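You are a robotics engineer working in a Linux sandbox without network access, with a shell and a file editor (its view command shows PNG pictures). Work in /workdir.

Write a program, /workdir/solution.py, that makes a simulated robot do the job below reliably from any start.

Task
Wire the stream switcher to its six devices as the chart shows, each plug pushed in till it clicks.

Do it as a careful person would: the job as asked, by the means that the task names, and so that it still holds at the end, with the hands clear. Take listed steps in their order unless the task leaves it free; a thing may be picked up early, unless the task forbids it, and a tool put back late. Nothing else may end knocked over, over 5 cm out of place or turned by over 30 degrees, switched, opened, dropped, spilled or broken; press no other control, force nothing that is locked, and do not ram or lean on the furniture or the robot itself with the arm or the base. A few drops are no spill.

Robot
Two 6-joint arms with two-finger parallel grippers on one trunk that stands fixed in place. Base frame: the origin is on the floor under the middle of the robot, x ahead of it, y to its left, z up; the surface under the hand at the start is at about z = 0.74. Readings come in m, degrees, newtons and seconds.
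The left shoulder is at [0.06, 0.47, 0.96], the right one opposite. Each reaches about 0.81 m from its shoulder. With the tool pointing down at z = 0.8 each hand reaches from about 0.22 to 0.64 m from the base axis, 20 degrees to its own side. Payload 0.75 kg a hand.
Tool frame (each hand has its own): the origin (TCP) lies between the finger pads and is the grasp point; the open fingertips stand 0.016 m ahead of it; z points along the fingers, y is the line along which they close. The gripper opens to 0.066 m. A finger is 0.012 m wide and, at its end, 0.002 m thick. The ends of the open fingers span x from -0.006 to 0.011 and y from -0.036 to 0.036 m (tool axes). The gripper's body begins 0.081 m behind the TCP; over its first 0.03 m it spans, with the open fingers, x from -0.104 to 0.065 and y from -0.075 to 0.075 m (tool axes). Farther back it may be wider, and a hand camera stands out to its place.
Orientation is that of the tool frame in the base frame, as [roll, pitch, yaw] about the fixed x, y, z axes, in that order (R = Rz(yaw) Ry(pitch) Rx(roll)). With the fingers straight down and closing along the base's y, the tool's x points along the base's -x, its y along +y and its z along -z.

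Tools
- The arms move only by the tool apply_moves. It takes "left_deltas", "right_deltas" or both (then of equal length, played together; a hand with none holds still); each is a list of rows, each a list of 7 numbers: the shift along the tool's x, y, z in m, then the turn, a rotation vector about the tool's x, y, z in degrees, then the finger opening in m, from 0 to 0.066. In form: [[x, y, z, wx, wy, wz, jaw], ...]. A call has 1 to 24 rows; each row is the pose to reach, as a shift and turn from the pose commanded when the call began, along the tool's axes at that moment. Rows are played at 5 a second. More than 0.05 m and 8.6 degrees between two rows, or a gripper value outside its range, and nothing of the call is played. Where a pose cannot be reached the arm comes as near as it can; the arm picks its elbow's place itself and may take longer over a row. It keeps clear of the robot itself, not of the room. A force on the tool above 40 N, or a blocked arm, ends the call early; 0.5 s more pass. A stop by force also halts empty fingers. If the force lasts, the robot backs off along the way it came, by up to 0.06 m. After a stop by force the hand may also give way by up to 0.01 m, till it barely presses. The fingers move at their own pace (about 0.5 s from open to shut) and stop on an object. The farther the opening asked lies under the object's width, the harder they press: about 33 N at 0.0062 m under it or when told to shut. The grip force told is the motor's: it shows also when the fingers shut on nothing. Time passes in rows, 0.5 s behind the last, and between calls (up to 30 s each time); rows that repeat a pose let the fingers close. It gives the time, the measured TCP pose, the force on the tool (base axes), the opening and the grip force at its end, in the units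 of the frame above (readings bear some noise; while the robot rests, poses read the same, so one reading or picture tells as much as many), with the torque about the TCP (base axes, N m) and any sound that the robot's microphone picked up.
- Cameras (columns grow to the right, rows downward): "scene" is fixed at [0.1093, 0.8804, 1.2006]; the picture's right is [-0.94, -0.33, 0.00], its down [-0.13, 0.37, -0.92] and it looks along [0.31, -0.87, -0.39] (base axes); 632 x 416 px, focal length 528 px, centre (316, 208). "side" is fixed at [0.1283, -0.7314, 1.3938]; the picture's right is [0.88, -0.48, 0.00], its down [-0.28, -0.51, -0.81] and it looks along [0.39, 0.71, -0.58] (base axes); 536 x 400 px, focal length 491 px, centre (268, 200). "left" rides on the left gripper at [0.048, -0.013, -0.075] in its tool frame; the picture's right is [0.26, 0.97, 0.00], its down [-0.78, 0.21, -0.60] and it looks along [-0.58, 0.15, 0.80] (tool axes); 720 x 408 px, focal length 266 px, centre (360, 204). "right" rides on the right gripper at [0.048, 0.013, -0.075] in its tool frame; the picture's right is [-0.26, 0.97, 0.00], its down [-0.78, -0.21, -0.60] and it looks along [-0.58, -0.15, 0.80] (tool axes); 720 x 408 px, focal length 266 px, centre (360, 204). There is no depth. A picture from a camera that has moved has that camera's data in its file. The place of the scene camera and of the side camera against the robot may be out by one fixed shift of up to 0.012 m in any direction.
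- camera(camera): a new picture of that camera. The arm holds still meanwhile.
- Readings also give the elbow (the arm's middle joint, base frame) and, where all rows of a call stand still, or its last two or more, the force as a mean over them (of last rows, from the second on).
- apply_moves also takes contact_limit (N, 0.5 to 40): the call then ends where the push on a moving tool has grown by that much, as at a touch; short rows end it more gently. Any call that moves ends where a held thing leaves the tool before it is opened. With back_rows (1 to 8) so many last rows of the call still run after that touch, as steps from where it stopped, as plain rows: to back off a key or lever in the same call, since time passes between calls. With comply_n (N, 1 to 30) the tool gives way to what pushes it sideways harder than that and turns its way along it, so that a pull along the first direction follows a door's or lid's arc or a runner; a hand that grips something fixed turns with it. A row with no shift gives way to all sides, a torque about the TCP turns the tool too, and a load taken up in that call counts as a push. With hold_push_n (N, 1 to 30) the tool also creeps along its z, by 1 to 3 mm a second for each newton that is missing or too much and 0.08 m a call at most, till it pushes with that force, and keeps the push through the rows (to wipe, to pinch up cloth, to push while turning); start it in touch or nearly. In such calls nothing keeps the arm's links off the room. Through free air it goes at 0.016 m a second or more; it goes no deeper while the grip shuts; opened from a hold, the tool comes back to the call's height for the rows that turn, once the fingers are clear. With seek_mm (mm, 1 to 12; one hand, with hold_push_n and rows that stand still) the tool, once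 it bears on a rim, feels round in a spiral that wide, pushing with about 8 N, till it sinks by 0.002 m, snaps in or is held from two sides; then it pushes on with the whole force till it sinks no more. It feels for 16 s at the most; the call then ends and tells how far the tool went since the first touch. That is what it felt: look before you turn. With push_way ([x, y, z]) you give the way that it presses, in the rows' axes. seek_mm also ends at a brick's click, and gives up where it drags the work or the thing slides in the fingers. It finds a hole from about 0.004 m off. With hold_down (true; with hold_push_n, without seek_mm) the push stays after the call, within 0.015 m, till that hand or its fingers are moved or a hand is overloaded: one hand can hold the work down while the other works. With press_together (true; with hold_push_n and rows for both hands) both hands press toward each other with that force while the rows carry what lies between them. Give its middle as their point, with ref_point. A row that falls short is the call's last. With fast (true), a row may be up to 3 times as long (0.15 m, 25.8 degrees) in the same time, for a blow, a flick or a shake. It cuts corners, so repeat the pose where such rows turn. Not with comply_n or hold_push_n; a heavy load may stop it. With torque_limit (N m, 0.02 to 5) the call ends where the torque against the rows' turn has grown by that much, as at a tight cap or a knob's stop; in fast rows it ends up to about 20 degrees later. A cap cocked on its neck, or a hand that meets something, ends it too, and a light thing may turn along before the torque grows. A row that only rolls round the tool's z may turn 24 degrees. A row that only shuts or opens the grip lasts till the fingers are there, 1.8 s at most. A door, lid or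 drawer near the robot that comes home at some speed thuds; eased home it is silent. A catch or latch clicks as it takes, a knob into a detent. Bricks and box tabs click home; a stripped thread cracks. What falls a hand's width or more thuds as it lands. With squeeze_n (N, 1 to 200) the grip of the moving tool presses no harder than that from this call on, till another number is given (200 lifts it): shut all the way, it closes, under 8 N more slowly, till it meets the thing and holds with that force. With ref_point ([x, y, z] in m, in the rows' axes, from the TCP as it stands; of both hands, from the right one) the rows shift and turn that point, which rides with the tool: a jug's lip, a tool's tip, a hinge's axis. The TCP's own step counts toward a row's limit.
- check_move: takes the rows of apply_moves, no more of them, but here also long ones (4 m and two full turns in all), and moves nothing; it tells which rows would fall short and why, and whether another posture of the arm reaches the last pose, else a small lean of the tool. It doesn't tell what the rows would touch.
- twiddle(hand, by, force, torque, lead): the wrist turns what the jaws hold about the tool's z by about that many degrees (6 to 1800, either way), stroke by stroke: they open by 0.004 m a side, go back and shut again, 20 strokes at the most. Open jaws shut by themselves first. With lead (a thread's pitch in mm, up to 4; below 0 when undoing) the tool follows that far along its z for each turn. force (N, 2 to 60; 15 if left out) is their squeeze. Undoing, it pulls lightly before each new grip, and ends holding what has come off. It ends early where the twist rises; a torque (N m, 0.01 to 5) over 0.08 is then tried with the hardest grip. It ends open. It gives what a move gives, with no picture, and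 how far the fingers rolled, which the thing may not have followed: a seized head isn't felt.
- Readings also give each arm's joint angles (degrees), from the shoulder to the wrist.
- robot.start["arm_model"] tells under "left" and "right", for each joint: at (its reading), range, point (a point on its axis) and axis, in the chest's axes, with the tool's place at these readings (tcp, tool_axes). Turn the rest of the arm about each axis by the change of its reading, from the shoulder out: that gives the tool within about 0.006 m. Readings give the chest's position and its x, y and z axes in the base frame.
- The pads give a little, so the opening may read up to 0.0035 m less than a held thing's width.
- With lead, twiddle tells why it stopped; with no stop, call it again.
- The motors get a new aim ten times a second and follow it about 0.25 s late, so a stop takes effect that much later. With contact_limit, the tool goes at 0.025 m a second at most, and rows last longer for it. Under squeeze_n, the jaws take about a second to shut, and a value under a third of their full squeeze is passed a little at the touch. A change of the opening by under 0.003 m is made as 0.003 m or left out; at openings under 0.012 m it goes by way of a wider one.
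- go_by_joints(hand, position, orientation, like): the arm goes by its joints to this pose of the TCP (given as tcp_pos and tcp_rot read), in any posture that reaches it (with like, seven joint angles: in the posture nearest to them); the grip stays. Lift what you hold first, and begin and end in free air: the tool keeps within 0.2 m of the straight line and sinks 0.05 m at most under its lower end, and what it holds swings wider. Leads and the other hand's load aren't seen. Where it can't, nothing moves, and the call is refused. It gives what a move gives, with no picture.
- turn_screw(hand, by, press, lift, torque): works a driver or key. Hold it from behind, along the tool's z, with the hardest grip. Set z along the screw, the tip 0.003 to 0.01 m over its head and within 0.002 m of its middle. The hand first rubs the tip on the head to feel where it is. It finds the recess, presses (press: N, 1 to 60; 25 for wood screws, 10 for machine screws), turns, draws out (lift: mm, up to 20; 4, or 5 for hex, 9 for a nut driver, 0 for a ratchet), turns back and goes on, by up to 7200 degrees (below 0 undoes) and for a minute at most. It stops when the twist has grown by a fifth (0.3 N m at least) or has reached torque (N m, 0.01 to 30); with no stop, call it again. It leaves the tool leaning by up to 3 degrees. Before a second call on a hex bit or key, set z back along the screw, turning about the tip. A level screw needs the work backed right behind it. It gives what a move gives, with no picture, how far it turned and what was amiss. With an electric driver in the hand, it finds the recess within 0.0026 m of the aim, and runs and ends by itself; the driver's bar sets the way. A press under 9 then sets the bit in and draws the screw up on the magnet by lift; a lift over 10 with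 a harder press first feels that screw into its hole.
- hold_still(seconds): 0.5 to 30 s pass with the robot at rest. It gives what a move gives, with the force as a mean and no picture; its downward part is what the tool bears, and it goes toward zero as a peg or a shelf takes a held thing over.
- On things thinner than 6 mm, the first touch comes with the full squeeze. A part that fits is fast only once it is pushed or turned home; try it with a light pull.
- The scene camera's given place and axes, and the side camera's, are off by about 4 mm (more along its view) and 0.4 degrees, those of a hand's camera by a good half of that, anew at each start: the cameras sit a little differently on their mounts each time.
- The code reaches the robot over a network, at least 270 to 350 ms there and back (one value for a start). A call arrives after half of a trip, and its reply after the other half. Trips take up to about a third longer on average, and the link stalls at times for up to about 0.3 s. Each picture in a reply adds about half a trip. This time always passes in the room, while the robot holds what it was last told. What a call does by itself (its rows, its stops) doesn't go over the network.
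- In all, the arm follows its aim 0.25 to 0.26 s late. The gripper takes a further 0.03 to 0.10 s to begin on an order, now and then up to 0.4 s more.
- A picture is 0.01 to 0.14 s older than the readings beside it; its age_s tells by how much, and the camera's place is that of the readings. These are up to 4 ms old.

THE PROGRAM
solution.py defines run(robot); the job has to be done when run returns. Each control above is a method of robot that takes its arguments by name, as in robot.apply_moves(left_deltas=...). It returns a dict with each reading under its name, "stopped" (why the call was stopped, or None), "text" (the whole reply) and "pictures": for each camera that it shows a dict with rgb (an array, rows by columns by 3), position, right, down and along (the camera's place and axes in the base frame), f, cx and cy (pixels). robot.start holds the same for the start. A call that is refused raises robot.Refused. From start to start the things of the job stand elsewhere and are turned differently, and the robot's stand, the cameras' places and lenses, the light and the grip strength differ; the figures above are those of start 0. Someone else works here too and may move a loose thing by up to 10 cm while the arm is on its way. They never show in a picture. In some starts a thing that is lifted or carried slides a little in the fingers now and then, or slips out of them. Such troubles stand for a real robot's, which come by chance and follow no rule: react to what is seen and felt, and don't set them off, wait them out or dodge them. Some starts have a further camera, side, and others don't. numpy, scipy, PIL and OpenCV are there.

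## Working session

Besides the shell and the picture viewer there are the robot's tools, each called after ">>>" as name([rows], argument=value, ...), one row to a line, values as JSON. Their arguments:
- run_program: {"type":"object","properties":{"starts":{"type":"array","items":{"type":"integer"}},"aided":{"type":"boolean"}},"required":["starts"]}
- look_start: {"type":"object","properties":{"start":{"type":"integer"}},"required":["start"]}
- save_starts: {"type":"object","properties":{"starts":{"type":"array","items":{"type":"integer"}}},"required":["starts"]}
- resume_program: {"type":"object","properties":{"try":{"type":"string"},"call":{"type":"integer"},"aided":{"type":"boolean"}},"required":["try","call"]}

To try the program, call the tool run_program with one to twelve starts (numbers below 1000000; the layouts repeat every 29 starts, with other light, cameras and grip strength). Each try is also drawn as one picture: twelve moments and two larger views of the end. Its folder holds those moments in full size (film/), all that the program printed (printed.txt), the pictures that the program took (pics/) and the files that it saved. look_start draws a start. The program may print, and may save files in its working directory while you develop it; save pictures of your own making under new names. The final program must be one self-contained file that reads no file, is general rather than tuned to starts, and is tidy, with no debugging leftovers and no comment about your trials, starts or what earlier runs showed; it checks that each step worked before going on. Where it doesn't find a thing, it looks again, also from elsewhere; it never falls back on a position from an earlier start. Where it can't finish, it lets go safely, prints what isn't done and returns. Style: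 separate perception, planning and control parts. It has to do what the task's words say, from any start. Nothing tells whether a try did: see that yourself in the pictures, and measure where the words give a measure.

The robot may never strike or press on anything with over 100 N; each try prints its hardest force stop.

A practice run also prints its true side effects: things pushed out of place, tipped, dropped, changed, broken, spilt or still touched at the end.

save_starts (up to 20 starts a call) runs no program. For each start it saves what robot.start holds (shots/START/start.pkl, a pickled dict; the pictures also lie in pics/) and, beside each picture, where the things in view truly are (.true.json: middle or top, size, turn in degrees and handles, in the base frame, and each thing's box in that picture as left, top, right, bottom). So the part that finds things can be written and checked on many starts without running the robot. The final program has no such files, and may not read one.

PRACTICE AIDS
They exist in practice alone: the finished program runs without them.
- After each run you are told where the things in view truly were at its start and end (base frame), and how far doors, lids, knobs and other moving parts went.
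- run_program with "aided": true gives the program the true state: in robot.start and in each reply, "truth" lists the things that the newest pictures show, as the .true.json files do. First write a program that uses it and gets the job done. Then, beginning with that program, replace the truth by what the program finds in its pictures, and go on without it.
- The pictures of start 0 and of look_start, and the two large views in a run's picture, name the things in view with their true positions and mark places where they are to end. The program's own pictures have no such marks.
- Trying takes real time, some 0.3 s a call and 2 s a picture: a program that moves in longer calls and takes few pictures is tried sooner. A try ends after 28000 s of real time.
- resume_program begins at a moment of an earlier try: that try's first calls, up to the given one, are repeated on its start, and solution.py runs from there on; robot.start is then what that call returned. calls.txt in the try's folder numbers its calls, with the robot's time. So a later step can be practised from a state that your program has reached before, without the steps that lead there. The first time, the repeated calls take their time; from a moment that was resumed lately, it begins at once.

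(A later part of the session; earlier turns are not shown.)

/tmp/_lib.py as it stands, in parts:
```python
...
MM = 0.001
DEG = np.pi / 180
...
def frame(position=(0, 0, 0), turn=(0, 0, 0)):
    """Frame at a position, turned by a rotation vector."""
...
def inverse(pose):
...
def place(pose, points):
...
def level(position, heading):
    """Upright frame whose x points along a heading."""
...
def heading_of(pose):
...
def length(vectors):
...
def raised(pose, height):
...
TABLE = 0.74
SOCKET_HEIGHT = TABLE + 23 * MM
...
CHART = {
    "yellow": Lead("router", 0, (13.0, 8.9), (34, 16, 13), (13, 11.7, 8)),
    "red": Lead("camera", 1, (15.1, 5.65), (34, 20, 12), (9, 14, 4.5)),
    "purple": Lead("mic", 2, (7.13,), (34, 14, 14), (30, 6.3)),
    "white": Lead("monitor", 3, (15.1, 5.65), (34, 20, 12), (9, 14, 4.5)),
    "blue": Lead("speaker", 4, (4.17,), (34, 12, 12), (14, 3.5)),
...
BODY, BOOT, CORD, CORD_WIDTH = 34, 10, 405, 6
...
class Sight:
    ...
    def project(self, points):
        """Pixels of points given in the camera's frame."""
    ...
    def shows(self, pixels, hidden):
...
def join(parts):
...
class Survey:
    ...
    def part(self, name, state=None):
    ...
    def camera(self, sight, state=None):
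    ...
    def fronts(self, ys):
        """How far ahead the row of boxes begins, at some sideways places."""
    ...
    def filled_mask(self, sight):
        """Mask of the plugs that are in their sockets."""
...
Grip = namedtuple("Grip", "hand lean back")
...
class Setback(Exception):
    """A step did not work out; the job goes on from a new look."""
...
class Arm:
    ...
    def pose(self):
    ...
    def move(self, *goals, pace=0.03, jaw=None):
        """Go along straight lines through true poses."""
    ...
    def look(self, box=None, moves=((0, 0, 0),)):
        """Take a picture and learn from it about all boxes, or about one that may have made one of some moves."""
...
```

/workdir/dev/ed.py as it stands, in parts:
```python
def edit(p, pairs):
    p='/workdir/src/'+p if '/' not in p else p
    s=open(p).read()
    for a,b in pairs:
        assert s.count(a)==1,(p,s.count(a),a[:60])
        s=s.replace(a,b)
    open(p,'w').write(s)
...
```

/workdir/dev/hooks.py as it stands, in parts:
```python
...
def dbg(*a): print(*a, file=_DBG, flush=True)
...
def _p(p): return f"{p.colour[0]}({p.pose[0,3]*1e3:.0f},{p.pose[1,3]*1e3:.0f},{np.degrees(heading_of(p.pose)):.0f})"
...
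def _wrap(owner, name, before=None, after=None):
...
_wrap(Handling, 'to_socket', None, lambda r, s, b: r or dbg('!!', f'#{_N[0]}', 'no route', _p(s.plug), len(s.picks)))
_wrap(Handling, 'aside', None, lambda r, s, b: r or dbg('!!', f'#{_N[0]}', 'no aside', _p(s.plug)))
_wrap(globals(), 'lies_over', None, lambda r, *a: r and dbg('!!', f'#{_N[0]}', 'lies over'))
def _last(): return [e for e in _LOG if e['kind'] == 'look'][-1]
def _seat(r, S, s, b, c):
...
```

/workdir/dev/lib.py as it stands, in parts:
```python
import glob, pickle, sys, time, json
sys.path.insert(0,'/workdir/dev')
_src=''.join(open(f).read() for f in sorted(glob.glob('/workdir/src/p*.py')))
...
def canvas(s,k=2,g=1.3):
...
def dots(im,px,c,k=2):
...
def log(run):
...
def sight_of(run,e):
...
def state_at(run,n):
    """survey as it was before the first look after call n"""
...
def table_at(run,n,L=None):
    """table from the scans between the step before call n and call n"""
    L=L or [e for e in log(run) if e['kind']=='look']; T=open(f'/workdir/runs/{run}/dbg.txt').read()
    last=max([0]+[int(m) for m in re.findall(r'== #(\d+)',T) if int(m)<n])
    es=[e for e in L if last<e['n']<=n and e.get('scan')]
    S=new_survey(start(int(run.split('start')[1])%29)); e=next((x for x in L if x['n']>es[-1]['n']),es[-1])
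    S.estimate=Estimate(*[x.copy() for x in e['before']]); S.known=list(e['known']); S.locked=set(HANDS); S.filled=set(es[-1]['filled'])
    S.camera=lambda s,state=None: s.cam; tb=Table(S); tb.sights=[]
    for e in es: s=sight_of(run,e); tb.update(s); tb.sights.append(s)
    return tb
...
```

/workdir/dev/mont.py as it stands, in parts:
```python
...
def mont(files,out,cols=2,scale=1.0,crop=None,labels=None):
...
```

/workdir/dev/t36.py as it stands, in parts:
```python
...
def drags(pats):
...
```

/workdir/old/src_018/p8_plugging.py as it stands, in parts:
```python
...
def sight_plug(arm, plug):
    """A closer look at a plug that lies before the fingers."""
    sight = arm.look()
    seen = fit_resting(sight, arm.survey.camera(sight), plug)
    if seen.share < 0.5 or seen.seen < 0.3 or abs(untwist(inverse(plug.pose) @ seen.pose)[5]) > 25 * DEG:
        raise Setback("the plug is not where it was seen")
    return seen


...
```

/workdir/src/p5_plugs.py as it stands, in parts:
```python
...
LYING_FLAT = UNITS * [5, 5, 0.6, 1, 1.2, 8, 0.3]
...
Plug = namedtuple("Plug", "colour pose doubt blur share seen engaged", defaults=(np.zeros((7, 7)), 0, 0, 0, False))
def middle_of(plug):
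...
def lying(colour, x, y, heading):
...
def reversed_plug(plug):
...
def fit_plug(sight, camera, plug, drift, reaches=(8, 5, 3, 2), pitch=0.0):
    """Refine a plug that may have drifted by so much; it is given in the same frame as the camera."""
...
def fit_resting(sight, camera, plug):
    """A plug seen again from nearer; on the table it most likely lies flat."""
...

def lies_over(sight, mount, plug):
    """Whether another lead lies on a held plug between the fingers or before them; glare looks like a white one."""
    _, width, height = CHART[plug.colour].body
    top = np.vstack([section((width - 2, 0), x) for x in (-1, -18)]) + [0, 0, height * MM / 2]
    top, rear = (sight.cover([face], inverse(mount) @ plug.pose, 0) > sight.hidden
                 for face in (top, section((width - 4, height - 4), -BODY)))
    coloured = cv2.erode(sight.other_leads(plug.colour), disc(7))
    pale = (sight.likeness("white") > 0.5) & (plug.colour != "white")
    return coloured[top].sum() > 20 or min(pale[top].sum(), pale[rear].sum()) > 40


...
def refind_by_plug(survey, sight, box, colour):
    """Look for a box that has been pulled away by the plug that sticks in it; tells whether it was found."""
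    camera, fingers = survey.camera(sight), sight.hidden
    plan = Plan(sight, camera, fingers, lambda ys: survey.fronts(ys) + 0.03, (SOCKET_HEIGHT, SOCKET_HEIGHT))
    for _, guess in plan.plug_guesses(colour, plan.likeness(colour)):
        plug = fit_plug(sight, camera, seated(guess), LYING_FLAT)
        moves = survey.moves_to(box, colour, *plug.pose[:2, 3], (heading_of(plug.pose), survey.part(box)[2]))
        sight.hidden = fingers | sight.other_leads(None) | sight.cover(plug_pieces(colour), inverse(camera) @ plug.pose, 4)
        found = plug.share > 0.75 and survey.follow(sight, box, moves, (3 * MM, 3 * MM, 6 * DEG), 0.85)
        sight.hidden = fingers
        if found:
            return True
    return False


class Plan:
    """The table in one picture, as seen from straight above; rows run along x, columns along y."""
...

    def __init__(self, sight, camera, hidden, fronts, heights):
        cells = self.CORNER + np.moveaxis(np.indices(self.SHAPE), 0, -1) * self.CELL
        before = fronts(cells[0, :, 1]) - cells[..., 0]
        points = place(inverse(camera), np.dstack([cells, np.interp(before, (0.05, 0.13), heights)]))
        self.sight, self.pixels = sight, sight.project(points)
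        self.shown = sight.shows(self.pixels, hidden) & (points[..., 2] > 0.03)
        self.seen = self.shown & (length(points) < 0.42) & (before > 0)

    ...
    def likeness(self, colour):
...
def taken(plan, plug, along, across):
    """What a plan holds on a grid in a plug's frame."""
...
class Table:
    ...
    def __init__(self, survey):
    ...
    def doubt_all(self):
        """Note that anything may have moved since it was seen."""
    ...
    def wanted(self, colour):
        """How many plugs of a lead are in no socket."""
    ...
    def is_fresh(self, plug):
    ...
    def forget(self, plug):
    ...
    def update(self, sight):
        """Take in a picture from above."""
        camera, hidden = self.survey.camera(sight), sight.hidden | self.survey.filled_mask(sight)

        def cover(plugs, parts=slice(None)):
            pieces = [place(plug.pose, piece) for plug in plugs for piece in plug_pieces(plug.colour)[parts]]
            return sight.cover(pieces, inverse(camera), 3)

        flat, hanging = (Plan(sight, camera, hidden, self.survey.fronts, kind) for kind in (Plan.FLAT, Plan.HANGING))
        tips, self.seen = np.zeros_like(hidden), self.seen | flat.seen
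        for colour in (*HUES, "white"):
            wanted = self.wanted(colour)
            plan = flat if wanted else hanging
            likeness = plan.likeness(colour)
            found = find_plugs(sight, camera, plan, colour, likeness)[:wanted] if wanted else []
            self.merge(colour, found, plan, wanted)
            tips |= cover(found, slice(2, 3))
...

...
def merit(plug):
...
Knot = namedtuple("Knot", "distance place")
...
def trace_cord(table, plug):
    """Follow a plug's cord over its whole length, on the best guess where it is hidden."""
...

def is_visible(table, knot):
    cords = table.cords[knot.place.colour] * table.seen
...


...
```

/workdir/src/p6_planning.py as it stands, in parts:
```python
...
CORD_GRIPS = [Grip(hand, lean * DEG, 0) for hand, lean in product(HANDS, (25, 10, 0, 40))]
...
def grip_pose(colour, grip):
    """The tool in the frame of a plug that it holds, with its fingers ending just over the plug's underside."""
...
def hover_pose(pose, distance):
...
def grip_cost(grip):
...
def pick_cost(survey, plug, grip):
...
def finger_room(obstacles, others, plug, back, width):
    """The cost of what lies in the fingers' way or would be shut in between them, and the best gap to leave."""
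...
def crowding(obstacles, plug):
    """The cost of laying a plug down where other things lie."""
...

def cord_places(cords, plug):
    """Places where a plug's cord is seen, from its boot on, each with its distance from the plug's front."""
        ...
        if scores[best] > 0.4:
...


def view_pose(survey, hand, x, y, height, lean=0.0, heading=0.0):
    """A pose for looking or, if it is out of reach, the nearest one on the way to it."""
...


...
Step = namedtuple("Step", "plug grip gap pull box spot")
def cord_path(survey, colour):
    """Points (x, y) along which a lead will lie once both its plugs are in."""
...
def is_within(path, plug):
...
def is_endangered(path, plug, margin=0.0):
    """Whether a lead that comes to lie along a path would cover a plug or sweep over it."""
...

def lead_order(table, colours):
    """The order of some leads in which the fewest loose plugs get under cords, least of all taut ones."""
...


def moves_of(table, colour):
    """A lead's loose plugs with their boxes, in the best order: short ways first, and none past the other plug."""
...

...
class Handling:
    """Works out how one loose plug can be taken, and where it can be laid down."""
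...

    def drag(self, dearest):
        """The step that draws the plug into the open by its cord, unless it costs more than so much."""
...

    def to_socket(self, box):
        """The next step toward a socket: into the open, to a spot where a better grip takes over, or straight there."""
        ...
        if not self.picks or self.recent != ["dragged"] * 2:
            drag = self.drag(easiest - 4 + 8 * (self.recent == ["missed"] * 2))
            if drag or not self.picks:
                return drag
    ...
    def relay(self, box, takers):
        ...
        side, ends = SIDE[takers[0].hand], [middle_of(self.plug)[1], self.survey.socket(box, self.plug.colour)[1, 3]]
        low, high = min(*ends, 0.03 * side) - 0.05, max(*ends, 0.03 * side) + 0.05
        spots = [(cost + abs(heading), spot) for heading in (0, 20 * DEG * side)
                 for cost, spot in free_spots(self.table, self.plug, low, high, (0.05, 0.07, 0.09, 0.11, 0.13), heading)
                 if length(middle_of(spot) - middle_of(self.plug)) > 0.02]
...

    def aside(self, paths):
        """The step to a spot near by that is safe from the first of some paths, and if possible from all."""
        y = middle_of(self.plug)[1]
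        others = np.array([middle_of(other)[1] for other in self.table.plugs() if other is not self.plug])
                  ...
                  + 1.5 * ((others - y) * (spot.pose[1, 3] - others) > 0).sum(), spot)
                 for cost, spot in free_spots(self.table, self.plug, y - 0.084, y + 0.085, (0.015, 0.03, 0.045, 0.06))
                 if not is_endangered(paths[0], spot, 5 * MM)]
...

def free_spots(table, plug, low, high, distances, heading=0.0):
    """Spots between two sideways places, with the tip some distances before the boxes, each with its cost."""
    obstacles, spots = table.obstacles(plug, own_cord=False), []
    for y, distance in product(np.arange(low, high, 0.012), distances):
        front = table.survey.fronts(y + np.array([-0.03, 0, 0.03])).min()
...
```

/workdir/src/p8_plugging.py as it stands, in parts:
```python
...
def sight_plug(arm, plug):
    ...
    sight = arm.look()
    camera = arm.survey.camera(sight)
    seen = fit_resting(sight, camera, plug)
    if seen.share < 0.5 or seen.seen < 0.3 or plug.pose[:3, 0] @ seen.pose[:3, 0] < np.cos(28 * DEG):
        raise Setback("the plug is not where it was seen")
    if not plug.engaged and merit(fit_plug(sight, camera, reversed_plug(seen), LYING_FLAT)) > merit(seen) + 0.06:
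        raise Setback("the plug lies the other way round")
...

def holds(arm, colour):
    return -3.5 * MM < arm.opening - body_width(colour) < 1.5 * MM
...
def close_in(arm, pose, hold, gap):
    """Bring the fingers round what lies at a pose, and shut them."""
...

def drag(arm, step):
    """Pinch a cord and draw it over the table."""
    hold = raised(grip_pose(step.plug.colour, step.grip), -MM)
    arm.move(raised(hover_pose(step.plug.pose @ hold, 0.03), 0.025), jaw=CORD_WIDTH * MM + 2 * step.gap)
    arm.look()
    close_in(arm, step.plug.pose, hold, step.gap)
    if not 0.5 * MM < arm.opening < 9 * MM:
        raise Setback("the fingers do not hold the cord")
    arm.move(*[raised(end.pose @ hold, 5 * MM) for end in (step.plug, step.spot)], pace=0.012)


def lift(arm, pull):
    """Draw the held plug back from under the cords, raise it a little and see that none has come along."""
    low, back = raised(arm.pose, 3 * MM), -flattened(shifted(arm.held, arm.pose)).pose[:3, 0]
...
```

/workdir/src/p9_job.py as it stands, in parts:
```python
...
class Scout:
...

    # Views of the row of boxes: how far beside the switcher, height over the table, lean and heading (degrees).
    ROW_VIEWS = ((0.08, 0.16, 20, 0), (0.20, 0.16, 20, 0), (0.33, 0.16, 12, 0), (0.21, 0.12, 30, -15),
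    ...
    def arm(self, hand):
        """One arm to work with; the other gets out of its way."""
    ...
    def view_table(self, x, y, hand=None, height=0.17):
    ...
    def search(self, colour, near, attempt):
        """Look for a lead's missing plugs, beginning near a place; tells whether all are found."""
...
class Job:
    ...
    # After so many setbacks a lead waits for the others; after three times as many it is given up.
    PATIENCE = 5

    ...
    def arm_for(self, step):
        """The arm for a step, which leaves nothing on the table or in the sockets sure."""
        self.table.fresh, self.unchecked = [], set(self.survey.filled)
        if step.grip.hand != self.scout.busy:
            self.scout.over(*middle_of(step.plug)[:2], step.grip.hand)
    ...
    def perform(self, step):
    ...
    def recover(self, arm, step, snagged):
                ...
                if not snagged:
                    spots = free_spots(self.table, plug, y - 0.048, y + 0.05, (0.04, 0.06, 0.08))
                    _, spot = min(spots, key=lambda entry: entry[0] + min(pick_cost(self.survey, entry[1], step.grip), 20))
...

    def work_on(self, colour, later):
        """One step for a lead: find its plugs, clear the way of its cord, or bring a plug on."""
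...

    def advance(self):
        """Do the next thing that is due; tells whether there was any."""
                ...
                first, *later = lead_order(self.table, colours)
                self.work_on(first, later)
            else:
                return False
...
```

View /workdir/view/a.png

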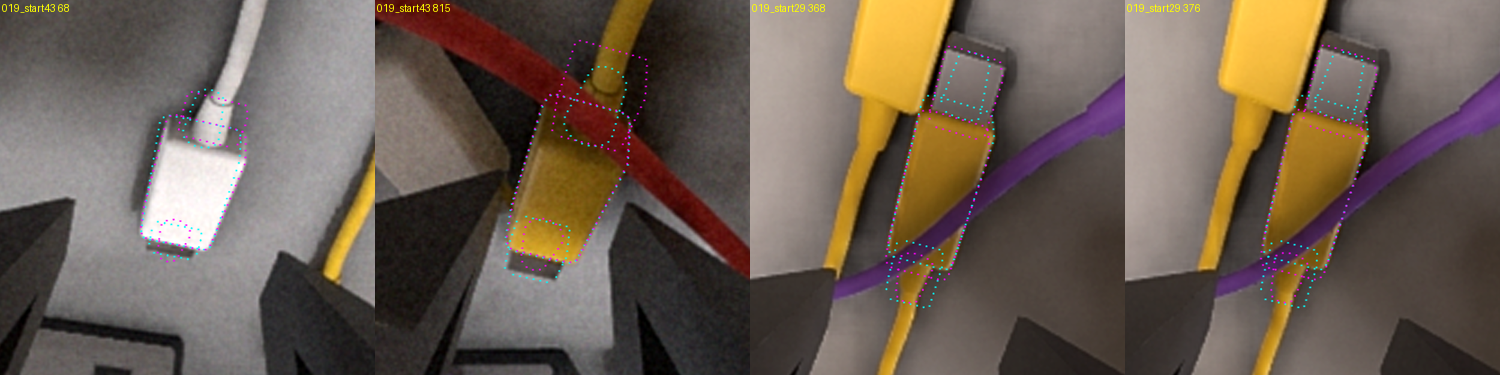

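```bash
cd /workdir; cp src/p5_plugs.py old/p5_with_passes_under.py; cat dev/ed.py; cat > /tmp/e1.py <<'E'
import sys; sys.path.insert(0,'/workdir/dev')
from ed import *
P5,P6,P8,P9=('/workdir/src/'+n for n in('p5_plugs.py','p6_planning.py','p8_plugging.py','p9_job.py'))
s=open(P5).read(); s=s[:s.index('def is_visible(table, knot):')]
s+='''def far_end(cord):
    """The plug at the other end of a cord, and the cord as it runs from there."""
    whole, about = (2 * (BODY + BOOT) + CORD) * MM, level((0, 0, 0), np.pi)
    cord = [Knot(whole - distance, Plug(here.colour, here.pose @ about)) for distance, here in reversed(cord)]
    return Plug(cord[0].place.colour, cord[0].place.pose @ frame((cord[0].distance, 0, 0))), cord


def cord_likeness(cords, here):
    """How clearly a plan shows a cord at a place, with nothing of its colour beside it."""
    profile = taken(cords, here, np.arange(-8, 9, 2) * MM, np.array([-1.5, 0, 1.5, -7, 7]) * MM).mean(1)
    return profile[:3].mean() - profile[3:].mean()


def cords_near(plan, here):
    """Places on a lead's cord round a place where it was seen before, the likeliest first."""
    cords, found = plan.likeness(here.colour), []
    for along in np.arange(-12, 13, 6) * MM:
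        options = [(Plug(here.colour, here.pose @ level((along, aside, 0), turn)), 12 * abs(aside) + 0.15 * abs(turn))
                   for aside, turn in product(np.arange(-20, 21) * MM, np.arange(-40, 41, 10) * DEG)]
        found.append(max(((cord_likeness(cords, option) - cost - 10 * abs(along), option) for option, cost in options),
                         key=lambda entry: entry[0]))
    return [option for score, option in sorted(found, key=lambda entry: -entry[0]) if score > 0.25]
'''
open(P5,'w').write(s)
edit(P5,[('''def lies_over(sight, mount, plug):''','''def is_reversed(survey, sight, plug):
    """Whether a plug fits better the other way round, with its cord where its tip was thought to be."""
    if merit(fit_plug(sight, survey.camera(sight), reversed_plug(plug), LYING_FLAT)) < merit(plug) + 0.04:
        return False
    cords = Plan(survey, sight, Plan.FLAT).likeness(plug.colour)
    return taken(cords, plug, np.arange(12, 24) * MM, np.arange(-5, 6) * MM).max(0).mean() > 0.5


def lies_over(sight, mount, plug):'''),
('''    plan = Plan(sight, camera, fingers, lambda ys: survey.fronts(ys) + 0.03, (SOCKET_HEIGHT, SOCKET_HEIGHT))
''','''    plan = Plan(survey, sight, (SOCKET_HEIGHT, SOCKET_HEIGHT), beyond=0.03)
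'''),
('''    def __init__(self, sight, camera, hidden, fronts, heights):
        cells = self.CORNER + np.moveaxis(np.indices(self.SHAPE), 0, -1) * self.CELL
        before = fronts(cells[0, :, 1]) - cells[..., 0]
        points = place(inverse(camera), np.dstack([cells, np.interp(before, (0.05, 0.13), heights)]))
        self.sight, self.pixels = sight, sight.project(points)
        self.shown = sight.shows(self.pixels, hidden) & (points[..., 2] > 0.03)
''','''    def __init__(self, survey, sight, heights, beyond=0.0):
        """The plan ends at the fronts of the boxes, or so far beyond them."""
        cells = self.CORNER + np.moveaxis(np.indices(self.SHAPE), 0, -1) * self.CELL
        before = survey.fronts(cells[0, :, 1]) + beyond - cells[..., 0]
        points = place(inverse(survey.camera(sight)), np.dstack([cells, np.interp(before, (0.05, 0.13), heights)]))
        self.sight, self.pixels = sight, sight.project(points)
        self.shown = sight.shows(self.pixels, sight.hidden) & (points[..., 2] > 0.03)
'''),
('''        camera, hidden = self.survey.camera(sight), sight.hidden | self.survey.filled_mask(sight)
''','''        camera, fingers = self.survey.camera(sight), sight.hidden
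'''),
('''        flat, hanging = (Plan(sight, camera, hidden, self.survey.fronts, kind) for kind in (Plan.FLAT, Plan.HANGING))
        tips, self.seen = np.zeros_like(hidden), self.seen | flat.seen
''','''        sight.hidden = fingers | self.survey.filled_mask(sight)
        flat, hanging = (Plan(self.survey, sight, heights) for heights in (Plan.FLAT, Plan.HANGING))
        sight.hidden, tips, self.seen = fingers, np.zeros_like(fingers), self.seen | flat.seen
'''),
])
# planning
span(P6,'def cord_places(cords, plug):','def view_pose(','')
edit(P6,[('''def lead_order(table, colours):''','''def must_cross(path, other):
    inside = [path[:, 1].min() < y < path[:, 1].max() for y in other[[0, -1], 1]]
    return inside[0] != inside[1]


def clearings(table, path, colour):
    """A lead's plugs that should go aside before another lead is laid along a path, each with a stretch (y) to go to.

    Unless the two leads must cross, both plugs belong on one side of the path, or the leads get hooked.
    """
    plugs = table.loose[colour]
    ys = np.array([middle_of(plug)[1] for plug in plugs])
    if len(plugs) < 2 or must_cross(path, cord_path(table.survey, colour)):
        return [(plug, (y - 0.084, y + 0.084)) for plug, y in zip(plugs, ys) if is_endangered(path, plug)]
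    border = min(path[[0, -1], 1], key=lambda y: abs(y - ys.mean()))
    side = np.sign(ys.mean() - border)
    (near, near_plug), (far, far_plug) = sorted(zip(side * (ys - border), plugs), key=lambda entry: entry[0])
    moves, misplaced = [], near < 0 or is_endangered(path, near_plug)
    if misplaced and far < 0.062 or is_endangered(path, far_plug):
        moves.append((far_plug, border + side * np.array([max(0.072, far - 0.06), max(0.1, far + 0.06)])))
    if misplaced:
        moves.append((near_plug, border + side * np.array([0.034, max(0.04, far - 0.022)])))
    return moves


def lead_order(table, colours):'''),
('''    def aside(self, paths):
        """The step to a spot near by that is safe from the first of some paths, and if possible from all."""
''','''    def aside(self, stretch, paths):
        """The step to a spot within a stretch that is safe from the first of some paths, and if possible from all."""
'''),
('free_spots(self.table, self.plug, y - 0.084, y + 0.085, (0.015, 0.03, 0.045, 0.06))','free_spots(self.table, self.plug, stretch, (0.015, 0.03, 0.045, 0.06))'),
('''        low, high = min(*ends, 0.03 * side) - 0.05, max(*ends, 0.03 * side) + 0.05
''','''        stretch = min(*ends, 0.03 * side) - 0.05, max(*ends, 0.03 * side) + 0.05
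'''),
('free_spots(self.table, self.plug, low, high, (0.05, 0.07, 0.09, 0.11, 0.13), heading)','free_spots(self.table, self.plug, stretch, (0.05, 0.07, 0.09, 0.11, 0.13), heading)'),
('''def free_spots(table, plug, low, high, distances, heading=0.0):
    """Spots between two sideways places, with the tip some distances before the boxes, each with its cost."""
''','''def free_spots(table, plug, stretch, distances, heading=0.0):
    """Spots within a stretch (y), with the tip some distances before the boxes, each with its cost."""
'''),
('product(np.arange(low, high, 0.012), distances)','product(np.linspace(*stretch, 2 + int(np.ptp(stretch) / 0.012)), distances)'),
('''            drag = self.drag(easiest - 4 + 8 * (self.recent == ["missed"] * 2))
''','''            drag = self.drag(trace_cord(self.table, self.plug), easiest - 4 + 8 * (self.recent == ["missed"] * 2))
'''),
])
span(P6,'    def drag(self, dearest):','    def to_socket(self, box):','''    def drag(self, cord, dearest=np.inf):
        """The step that draws the plug into the open by its cord, unless it costs more than so much."""
        pinches, seen = [], self.table.cords[self.plug.colour] * self.table.seen
        for distance, here in cord:
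            room, gap = finger_room(self.others, self.others, here, 0, CORD_WIDTH * MM)
            cost = room + 15 * (distance - 0.04) + max(0, abs(heading_of(here.pose)) - 1)
            if cost < dearest and distance < 0.22 and cord_likeness(seen, here) > 0.3:
                pinches += [(cost + pick_cost(self.survey, here, grip) + grip_cost(grip) / 8, distance, here, grip, gap)
                            for grip in CORD_GRIPS]
        for cost, distance, here, grip, gap in sorted(pinches, key=lambda pinch: pinch[0])[:20]:
            spot = self.drag_end(here, distance, grip) if cost < dearest else None
            if spot:
                return Step(here, grip, gap, 0, None, spot)
        return None

    def drag_end(self, here, distance, grip):
        """Where a pinched cord is best drawn to, so that its plug trails into a free place."""
        colour, heading, ends = here.colour, heading_of(here.pose), []
        fixed = [place(self.survey.socket(*socket), (-(BODY + BOOT) * MM, 0, 0))
                 for socket in self.survey.filled if socket[1] == colour]
        for way, pull in product(np.arange(-90, 91, 15) * DEG, (0.045, 0.07, 0.095, 0.13)):
            x, y, _ = end = place(level(here.pose[:3, 3], way), (-pull, 0, 0))
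            span = (self.plug.pose[:3, 3] - end)[:2]
            trailing = lying(colour, *end[:2] + distance * span / length(span), np.arctan2(span[1], span[0]))
            if (length(span) > distance + 0.025 and x > 0.265 and trailing.pose[0, 3] > self.survey.fronts(y) - 0.18
                    and all(length(end - point) + distance < 0.39 for point in fixed)):
                bends = abs(way - self.swing) + abs(way - heading) / 2
                spot = lying(colour, x, y, heading + np.clip(way / 2 - heading, -70 * DEG, 70 * DEG))
                ends.append((crowding(self.others, trailing) + bends + 10 * pull, spot))
        ends.sort(key=lambda end: end[0])
        return next((spot for _, spot in ends if pick_cost(self.survey, spot, grip) < 3), None)

''')
edit(P8,[('''    camera = arm.survey.camera(sight)
    seen = fit_resting(sight, camera, plug)
''','''    seen = fit_resting(sight, arm.survey.camera(sight), plug)
'''),
('merit(fit_plug(sight, camera, reversed_plug(seen), LYING_FLAT)) > merit(seen) + 0.06','is_reversed(arm.survey, sight, seen)'),
('''def holds(arm, colour):''','''def sight_cord(arm, here, grip):
    """A closer look at a cord that lies before the fingers; the best place to pinch it."""
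    plan = Plan(arm.survey, arm.look(), Plan.FLAT)
    others = np.max([plan.likeness(colour) for colour in CHART if colour != here.colour], 0)
    places = [(finger_room(others, others, seen, 0, CORD_WIDTH * MM)[0] + 0.3 * rank, seen)
              for rank, seen in enumerate(cords_near(plan, here)) if pick_cost(arm.survey, seen, grip) < np.inf]
    if not places:
        raise Setback("the cord is not where it was seen")
    return min(places, key=lambda entry: entry[0])[1]


def holds(arm, colour):'''),
])
span(P8,'def drag(arm, step):','def lift(arm, pull):','''def drag(arm, step):
    """Pinch a cord, looking twice on the way, and draw it over the table."""
    here, hold = step.plug, raised(grip_pose(step.plug.colour, step.grip), -MM)
    for rise in (0.03, 0.01):
        arm.move(raised(hover_pose(here.pose @ hold, 0.028), rise), jaw=CORD_WIDTH * MM + 2 * max(step.gap, 4 * MM))
        here = sight_cord(arm, here, step.grip)
    close_in(arm, here.pose, hold, step.gap)
    if not 0.5 * MM < arm.opening < 9 * MM:
        raise Setback("the fingers do not hold the cord")
    arm.move(*[raised(end.pose @ hold, 5 * MM) for end in (here, step.spot)], pace=0.012)


''')
edit(P9,[('''        self.table.fresh, self.unchecked = [], set(self.survey.filled)
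''','''        self.table.doubt_all()
        self.unchecked = set(self.survey.filled)
'''),
('free_spots(self.table, plug, y - 0.048, y + 0.05, (0.04, 0.06, 0.08))','free_spots(self.table, plug, (y - 0.048, y + 0.048), (0.04, 0.06, 0.08))'),
('    PATIENCE = 5','    PATIENCE = 7'),
('''                self.work_on(first, later)
''','''                self.work_on(first, later + [colour for colour in rounds if colour not in colours])
'''),
])
span(P9,'    def work_on(self, colour, later):','    def advance(self):','''    def uncover(self, colour):
        """Draw a plug that is nowhere to be seen from under what covers it, by the cord that leads to it."""
        table = self.table
        ends = table.loose[colour] + [Plug(colour, self.survey.socket(*socket), engaged=True)
                                      for socket in self.survey.filled if socket[1] == colour]
        if ends:
            plug, cord = far_end(trace_cord(table, ends[0]))
            step = Handling(table, plug, self.history[colour]).drag(cord)
            if step:
                self.last_seen[colour] = middle_of(step.spot)[:2]
                self.perform(step)

    def work_on(self, colour, later):
        """One step for a lead: find its plugs, clear the way of its cord, or bring a plug on."""
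        table = self.table
        if len(table.loose[colour]) < table.wanted(colour):
            if not self.scout.search(colour, self.last_seen[colour], int(self.setbacks[colour])):
                self.setbacks[colour] += 1.5
                if not table.loose[colour]:
                    self.uncover(colour)
                    return table.doubt_all()
        paths = [cord_path(self.survey, lead) for lead in (colour, *later)]
        moves = [move for lead in later for move in clearings(table, paths[0], lead)
                 if self.cleared[colour, lead] < 4]
        near = [plug for lead in later for plug in table.loose[lead] if is_endangered(paths[0], plug, 0.02)]
        stale = [plug for plug in table.loose[colour] + near + [move[0] for move in moves] if not table.is_fresh(plug)]
        if stale:
            plug = min(stale, key=lambda plug: abs(middle_of(plug)[1] - self.rig.arms[self.scout.busy].pose[1, 3]))
            self.last_seen[plug.colour] = middle_of(plug)[:2]
            self.scout.view_table(*middle_of(plug)[:2])
            if not table.is_fresh(plug):
                table.forget(plug)
            return
        for plug, stretch in moves:
            self.cleared[colour, plug.colour] += 1
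            step = Handling(table, plug).aside(stretch, paths[:1 + later.index(plug.colour)])
            if step:
                return self.perform(step)
        for plug, box in moves_of(table, colour):
            step = Handling(table, plug, self.history[colour]).to_socket(box)
            if step:
                return self.perform(step)
        self.setbacks[colour] += 2
        table.doubt_all()

''')
E
python3 /tmp/e1.py; grep -n "Plan(" src/*.py dev/*.py; sed -n 1,200p dev/t23.py >/dev/null
```

```text
def edit(p, pairs):
    p='/workdir/src/'+p if '/' not in p else p
    s=open(p).read()
    for a,b in pairs:
        assert s.count(a)==1,(p,s.count(a),a[:60])
        s=s.replace(a,b)
    open(p,'w').write(s)
def span(p,a,b,new):
    p='/workdir/src/'+p if '/' not in p else p
    s=open(p).read(); i=s.index(a); j=s.index(b,i) if b else len(s); open(p,'w').write(s[:i]+new+s[j:])
src/p5_plugs.py:168:    cords = Plan(survey, sight, Plan.FLAT).likeness(plug.colour)
src/p5_plugs.py:199:    plan = Plan(survey, sight, (SOCKET_HEIGHT, SOCKET_HEIGHT), beyond=0.03)
src/p5_plugs.py:324:        flat, hanging = (Plan(self.survey, sight, heights) for heights in (Plan.FLAT, Plan.HANGING))
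src/p8_plugging.py:20:    plan = Plan(arm.survey, arm.look(), Plan.FLAT)
dev/t7.py:6:        s=P[i]; t=time.time(); plan=Plan(s,s.cam); im=canvas(s)
dev/t8.py:8:        plan=Plan(s,s.cam)
dev/x1.py:24:            a.move(tool_at(v[0], k * v[1], v[2], v[3], k * v[4]), jaw=0.066); s = a.look(); cam = S.camera(s); plan = Plan(s, cam)
dev/xc.py:29:        a.move(tool_at(v[0], k * v[1], v[2], v[3], k * v[4]), jaw=0.066); s = a.look(); cam = S.camera(s); plan = Plan(s, cam)
```

```bash
cd /workdir; cat > /tmp/e2.py <<'E'
import sys; sys.path.insert(0,'/workdir/dev')
from ed import *
span('p9_job.py','    def uncover(self, colour):','    def work_on(self, colour, later):','''    def uncover(self, colour):
        """Draw a plug that is nowhere to be seen from under what covers it, by the cord from its lead's other end."""
        table = self.table
        for socket in [socket for socket in self.survey.filled if socket[1] == colour]:
            plug, cord = far_end(trace_cord(table, Plug(colour, self.survey.socket(*socket), engaged=True)))
            step = Handling(table, plug, self.history[colour]).drag(cord)
            if step:
                self.last_seen[colour] = middle_of(step.spot)[:2]
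                self.perform(step)
        table.doubt_all()

''')
edit('p9_job.py',[('''                    self.uncover(colour)
                    return table.doubt_all()
''','''                    return self.uncover(colour)
''')])
edit('/workdir/dev/hooks.py',[("lambda r, s, b: r or dbg('!!', f'#{_N[0]}', 'no aside', _p(s.plug))","lambda r, s, *b: r or dbg('!!', f'#{_N[0]}', 'no aside', _p(s.plug))"),
("def _last():","_wrap(Job, 'uncover', lambda j, c: dbg('!!', f'#{_N[0]}', 'uncover', c))\n_wrap(globals(), 'sight_cord', None, lambda r, a, old, g: dbg('    cord', _p(r), 'from', _p(old)))\ndef _last():")])
E
python3 /tmp/e2.py; cat > dev/t23.py <<'E'
from lib import *
# offline check of the first clearings on logged scans
P=lambda p: f"{p.colour[0]}({(p.pose[0,3]-sx)*1e3:.0f},{(p.pose[1,3]-sy)*1e3:.0f},{np.degrees(heading_of(p.pose)):.0f})"
for run in sys.argv[1:]:
    run=run.replace('_','_start'); txt=open(f'/workdir/runs/{run}/dbg.txt').read(); n=int(re.search(r'== #(\d+)',txt).group(1))
    T=table_at(run,n); S=T.survey; sx,sy,_=S.part('switcher')
    order=lead_order(T,list(CHART)); out=[run,''.join(c[0] for c in order),' '.join(P(p) for c in('white','red','green') for p in T.loose[c]),'\n    ']
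    c=order[0]; paths=[cord_path(S,x) for x in order]; cleared=0
    for rep in range(4):
        moves=[m for lead in order[1:] for m in clearings(T,paths[0],lead)]
        for p,stretch in moves:
            st=Handling(T,p).aside(stretch,paths[:order.index(p.colour)]); out.append(f"{P(p)}->{st and P(st.spot)}")
            if st:
                T.forget(p); T.loose[p.colour].append(st.spot); break
        else: break
    print(*out,flush=True)
E
cd dev; time python3 t23.py 019_29 018_30 018_31 018_32 019_33 019_35 019_36 018_37 019_39 019_41 019_42 019_43 019_44 017_18 017_22 017_23 019_25 018_26
```

```text
019_start29 wpyrbg w(-79,161,5) w(-90,71,3) r(-69,-27,-2) r(-73,-97,-3) g(-33,-224,-5) g(-27,-155,-6) 
     r(-69,-27,-2)->r(-26,-65,0) g(-33,-224,-5)->g(-46,-240,0)
018_start30 wpyrbg w(-54,64,-9) w(-37,138,-10) r(-35,-90,1) r(-36,-21,1) g(-54,-161,18) g(-31,-227,17) 
     r(-36,-21,1)->r(-29,-55,0) g(-54,-161,18)->g(-46,-154,0) g(-31,-227,17)->g(-10,-238,0)
018_start31 wpyrbg w(-71,75,30) w(-110,133,31) r(-91,-74,1) r(-91,0,2) g(-62,-264,-13) g(-44,-197,-16) 
     r(-91,-74,1)->r(-40,-93,0) r(-91,0,2)->r(-24,-63,0) g(-44,-197,-16)->g(-40,-164,0)
018_start32 gwpyrb w(-41,65,27) w(-72,126,27) r(-90,-97,5) r(-97,-27,6) g(-117,-225,-6) g(-119,-150,-0) 
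     b(-71,-369,-28)->b(-39,-355,0)
019_start33 wpyrgb w(-73,1,-2) w(-58,74,3) r(-57,-67,-8) r(-75,-141,-19) g(-1,-232,-19) g(-26,-298,-20) 
     r(-57,-67,-8)->r(-37,-67,0)
019_start35 wpyrbg w(-76,97,-6) w(-90,23,-13) r(-53,-86,-5) r(-53,-21,-5) g(-37,-229,-8) g(-28,-160,-8) 
     r(-53,-21,-5)->None
019_start36 wpyrbg w(-75,104,21) w(-52,37,21) r(-42,-76,33) r(-83,-19,35) g(-105,-281,-23) g(-87,-216,-22) 
     r(-83,-19,35)->None
018_start37 rbgwpy w(-93,51,-29) w(-55,119,-29) r(-74,-103,-24) r(-53,-44,-25) g(-154,-219,7) g(-162,-150,7) 
     w(-93,51,-29)->None y(-61,251,1)->y(-41,234,0) w(-93,51,-29)->None
019_start39 wpyrbg w(-46,36,2) w(-47,105,0) r(-72,-23,14) r(-46,-85,15) g(-55,-169,23) g(-26,-233,23) 
     r(-72,-23,14)->None g(-55,-169,23)->g(-32,-152,0) r(-72,-23,14)->None
019_start41 gwpyrb w(-37,120,-20) w(-61,53,-20) r(-118,-81,14) r(-107,-1,14) g(-83,-198,-30) g(-116,-238,-26) 
    
019_start42 wpyrbg w(-83,129,-18) w(-100,61,-16) r(-68,-83,1) r(-65,-12,-1) g(-63,-205,-11) g(-52,-134,-7) 
     r(-68,-83,1)->r(-39,-93,0) r(-65,-12,-1)->r(-24,-63,0) g(-63,-205,-11)->g(-25,-241,0)
019_start43 rbgwpy w(-80,45,-4) w(-71,106,-4) r(-119,-88,-30) r(-95,-27,-30) g(-101,-265,-5) g(-94,-196,-7) 
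     w(-71,106,-4)->w(-74,135,0) w(-80,45,-4)->w(-29,105,0)
019_start44 wpyrbg w(-54,46,8) w(-63,116,10) r(-86,-3,29) r(-71,-84,23) g(-92,-257,-25) g(-53,-200,-26) 
     r(-86,-3,29)->r(-24,-62,0) g(-53,-200,-26)->g(-39,-157,0)
017_start18 wpyrbg w(-118,24,-24) w(-78,85,-28) r(-58,-37,6) r(-52,-106,5) g(-42,-191,-6) g(-47,-261,-4) 
     r(-58,-37,6)->r(-38,-65,0) g(-42,-191,-6)->g(-53,-154,0)
017_start22 wpyrbg w(-53,134,7) w(-45,66,9) r(-126,-107,13) r(-124,-18,20) g(-63,-223,-8) g(-55,-153,-8) 
     r(-124,-18,20)->r(-40,-66,0)
017_start23 wpyrbg w(-100,108,1) w(-98,36,4) r(-86,-94,20) r(-104,-31,18) g(-64,-162,-7) g(-63,-230,-6) 
     r(-104,-31,18)->r(-22,-66,0)
019_start25 gwpyrb w(-71,37,-4) w(-74,106,-1) r(-99,-75,2) r(-100,-5,2) g(-87,-175,-9) g(-98,-244,-9) 
     b(-96,-354,-11)->b(-42,-345,0)
018_start26 wpyrbg w(-56,72,3) w(-62,142,4) r(-82,-116,10) r(-92,-47,8) g(-80,-214,24) g(-53,-278,22) 
     r(-92,-47,8)->r(-40,-65,0) g(-80,-214,24)->g(-28,-237,0)
real	1m21.573s
user	1m22.031s
sys	0m0.821s
```

```bash
cd /workdir; cat > /tmp/e3.py <<'E'
import sys; sys.path.insert(0,'/workdir/dev')
from ed import *
span('p6_planning.py','    moves, misplaced = [], near < 0','def moves_of(table, colour):','''    moves = []
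    if near < 0 or is_endangered(path, near_plug):
        moves.append((near_plug, border + side * np.array([0.034, max(0.046, far - 0.022)])))
    if moves and far < 0.08 or is_endangered(path, far_plug):
        moves.append((far_plug, border + side * np.array([max(0.085, far - 0.06), max(0.11, far + 0.06)])))
    return moves


def lead_order(table, colours):
    """The order of some leads in which the fewest plugs have to go aside or get behind cords, least of all taut ones."""
    harm = {}
    for first, later in permutations(colours, 2):
        path = cord_path(table.survey, first)
        tautness = np.ptp(path[:, 1]) / (CORD * MM)
        aside = sum(1 + 15 * abs(np.clip(middle_of(plug)[1], *sorted(stretch)) - middle_of(plug)[1])
                    for plug, stretch in clearings(table, path, later))
        behind = sum(is_within(path, plug) for plug in table.loose[later]) * (0.2 + 4 * tautness ** 4)
        harm[first, later] = aside + behind + 10 * (table.wanted(later) < table.wanted(first))
    return min(permutations(colours), key=lambda order: sum(harm[pair] for pair in combinations(order, 2)))


''')
E
python3 /tmp/e3.py; cd dev; (python3 t23.py 019_29 018_31 018_32 019_35 019_36 018_37 019_39 019_41 019_42 > /tmp/o1 &  python3 t23.py 019_43 019_44 019_25 019_40 019_38 018_28 017_19 017_21 017_16 > /tmp/o2; wait); cat /tmp/o1 /tmp/o2
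```

```text
019_start29 wpyrbg w(-79,161,5) w(-90,71,3) r(-69,-27,-2) r(-73,-97,-3) g(-33,-224,-5) g(-27,-155,-6) 
     r(-69,-27,-2)->r(-26,-65,0) g(-33,-224,-5)->g(-46,-240,0)
018_start31 wpyrbg w(-71,75,30) w(-110,133,31) r(-91,-74,1) r(-91,0,2) g(-62,-264,-13) g(-44,-197,-16) 
     r(-91,0,2)->r(-25,-67,0) r(-91,-74,1)->r(-40,-106,0) g(-44,-197,-16)->g(-40,-164,0)
018_start32 gwpyrb w(-41,65,27) w(-72,126,27) r(-90,-97,5) r(-97,-27,6) g(-117,-225,-6) g(-119,-150,-0) 
     b(-71,-369,-28)->b(-39,-355,0)
019_start35 wpyrbg w(-76,97,-6) w(-90,23,-13) r(-53,-86,-5) r(-53,-21,-5) g(-37,-229,-8) g(-28,-160,-8) 
     r(-53,-21,-5)->None r(-53,-86,-5)->r(-37,-106,0) r(-53,-21,-5)->r(-38,-65,0)
019_start36 wpyrbg w(-75,104,21) w(-52,37,21) r(-42,-76,33) r(-83,-19,35) g(-105,-281,-23) g(-87,-216,-22) 
     r(-83,-19,35)->None r(-42,-76,33)->r(-40,-106,0) r(-83,-19,35)->r(-40,-65,0)
018_start37 wpyrbg w(-93,51,-29) w(-55,119,-29) r(-74,-103,-24) r(-53,-44,-25) g(-154,-219,7) g(-162,-150,7) 
     r(-53,-44,-25)->r(-40,-64,0) g(-162,-150,7)->g(-40,-146,0)
019_start39 wpyrbg w(-46,36,2) w(-47,105,0) r(-72,-23,14) r(-46,-85,15) g(-55,-169,23) g(-26,-233,23) 
     r(-72,-23,14)->None r(-46,-85,15)->r(-34,-106,0) r(-72,-23,14)->r(-37,-65,0) g(-55,-169,23)->g(-32,-152,0)
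019_start41 gwpyrb w(-37,120,-20) w(-61,53,-20) r(-118,-81,14) r(-107,-1,14) g(-83,-198,-30) g(-116,-238,-26) 
    
019_start42 rbgwpy w(-83,129,-18) w(-100,61,-16) r(-68,-83,1) r(-65,-12,-1) g(-63,-205,-11) g(-52,-134,-7) 
     w(-100,61,-16)->w(-24,105,0)
019_start43 wpyrbg w(-80,45,-4) w(-71,106,-4) r(-119,-88,-30) r(-95,-27,-30) g(-101,-265,-5) g(-94,-196,-7) 
     r(-95,-27,-30)->r(-38,-67,0) r(-119,-88,-30)->r(-36,-106,0) g(-94,-196,-7)->g(-16,-233,0)
019_start44 wpyrbg w(-54,46,8) w(-63,116,10) r(-86,-3,29) r(-71,-84,23) g(-92,-257,-25) g(-53,-200,-26) 
     r(-86,-3,29)->r(-24,-62,0) g(-53,-200,-26)->g(-39,-157,0)
019_start25 gwpyrb w(-71,37,-4) w(-74,106,-1) r(-99,-75,2) r(-100,-5,2) g(-87,-175,-9) g(-98,-244,-9) 
     b(-96,-354,-11)->b(-42,-345,0)
019_start40 wpyrbg w(-55,62,-10) w(-41,131,-9) r(-58,-105,-13) r(-38,-35,-15) g(-72,-216,13) g(-86,-146,13) 
     r(-38,-35,-15)->r(-39,-63,0) g(-86,-146,13)->g(-39,-156,0)
019_start38 wpyrbg w(-63,69,25) w(-36,4,24) r(-63,-64,7) r(-59,-125,8) g(-47,-183,-13) g(-62,-257,-17) 
     g(-47,-183,-13)->g(6,-239,0)
018_start28 wpyrgb w(-78,17,-25) w(-43,83,-23) r(-37,-75,-23) r(-66,-139,-24) g(-94,-250,-8) g(-84,-181,-11) 
     g(-84,-181,-11)->g(-32,-238,0)
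017_start19 wpyrbg w(-105,88,35) w(-65,31,34) r(-72,-96,29) r(-107,-33,34) g(-59,-187,19) g(-37,-253,16) 
     r(-107,-33,34)->r(-24,-64,0) g(-59,-187,19)->g(-39,-164,0)
017_start21 wpyrbg w(-90,64,24) w(-118,129,24) r(-41,-103,11) r(-55,-35,11) g(-34,-300,10) g(-47,-231,10) 
     r(-55,-35,11)->r(-39,-65,0)
017_start16 wpyrbg w(-57,66,1) w(-55,137,1) r(-71,-113,-14) r(-53,-46,-12) g(-16,-228,1) g(-16,-158,-0) 
     r(-53,-46,-12)->r(-23,-76,0) g(-16,-228,1)->g(-39,-240,0)
```

```bash
cd /workdir; cat > dev/t41.py <<'E'
from t36 import *
ims=[];lb=[]
class A: pass
for run,n,c,x,y,h,bad,w in drags(['017','018','019']):
    if not bad and len(sys.argv)<2: continue
    if bad and len(sys.argv)>1: continue
    L=[e for e in log(run) if e['kind']=='look' and e['n']>n]
    e=next(e for e in L if abs(e['jaw'])<.03); s=sight_of(run,e); S,_=state_at(run,e['n']); S.camera=lambda q,st=None:q.cam
    a=A(); a.survey=S; a.look=lambda: s
    g=min(2.2,170/np.percentile(s.grey,85)); im=canvas(s,1,g)
    p=lying(c,x,y,h); t=time.time()
    try: q=sight_cord(a,p,Grip(e['hand'],10*DEG,0))
    except Setback: q=None
    t=time.time()-t
    for pl,col in((q,(255,0,255)),(p,(0,255,255))):
        if pl is None: continue
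        pts=place(pl.pose,np.outer(np.linspace(-.008,.008,7),(1,0,0))); pts[:,2]=TABLE+.008
        px=s.project(place(inverse(s.cam),pts)); dots(im,px,col,1); u,v=px[3].astype(int)
    im=cv2.copyMakeBorder(im,100,100,100,100,0); crop=im[v+10:v+190,u+10:u+190][::-1,::-1]
    ims.append(cv2.resize(crop,None,fx=1.6,fy=1.6,interpolation=cv2.INTER_CUBIC)); lb.append(f'{run[1:3]}_{run[9:]} {n} {c[0]} {t:.1f}s {q is not None}')
mont(ims[:25],'/workdir/view/a.png',5,1,labels=lb)
E
cd dev; python3 t41.py
```

```text
(no output)
```

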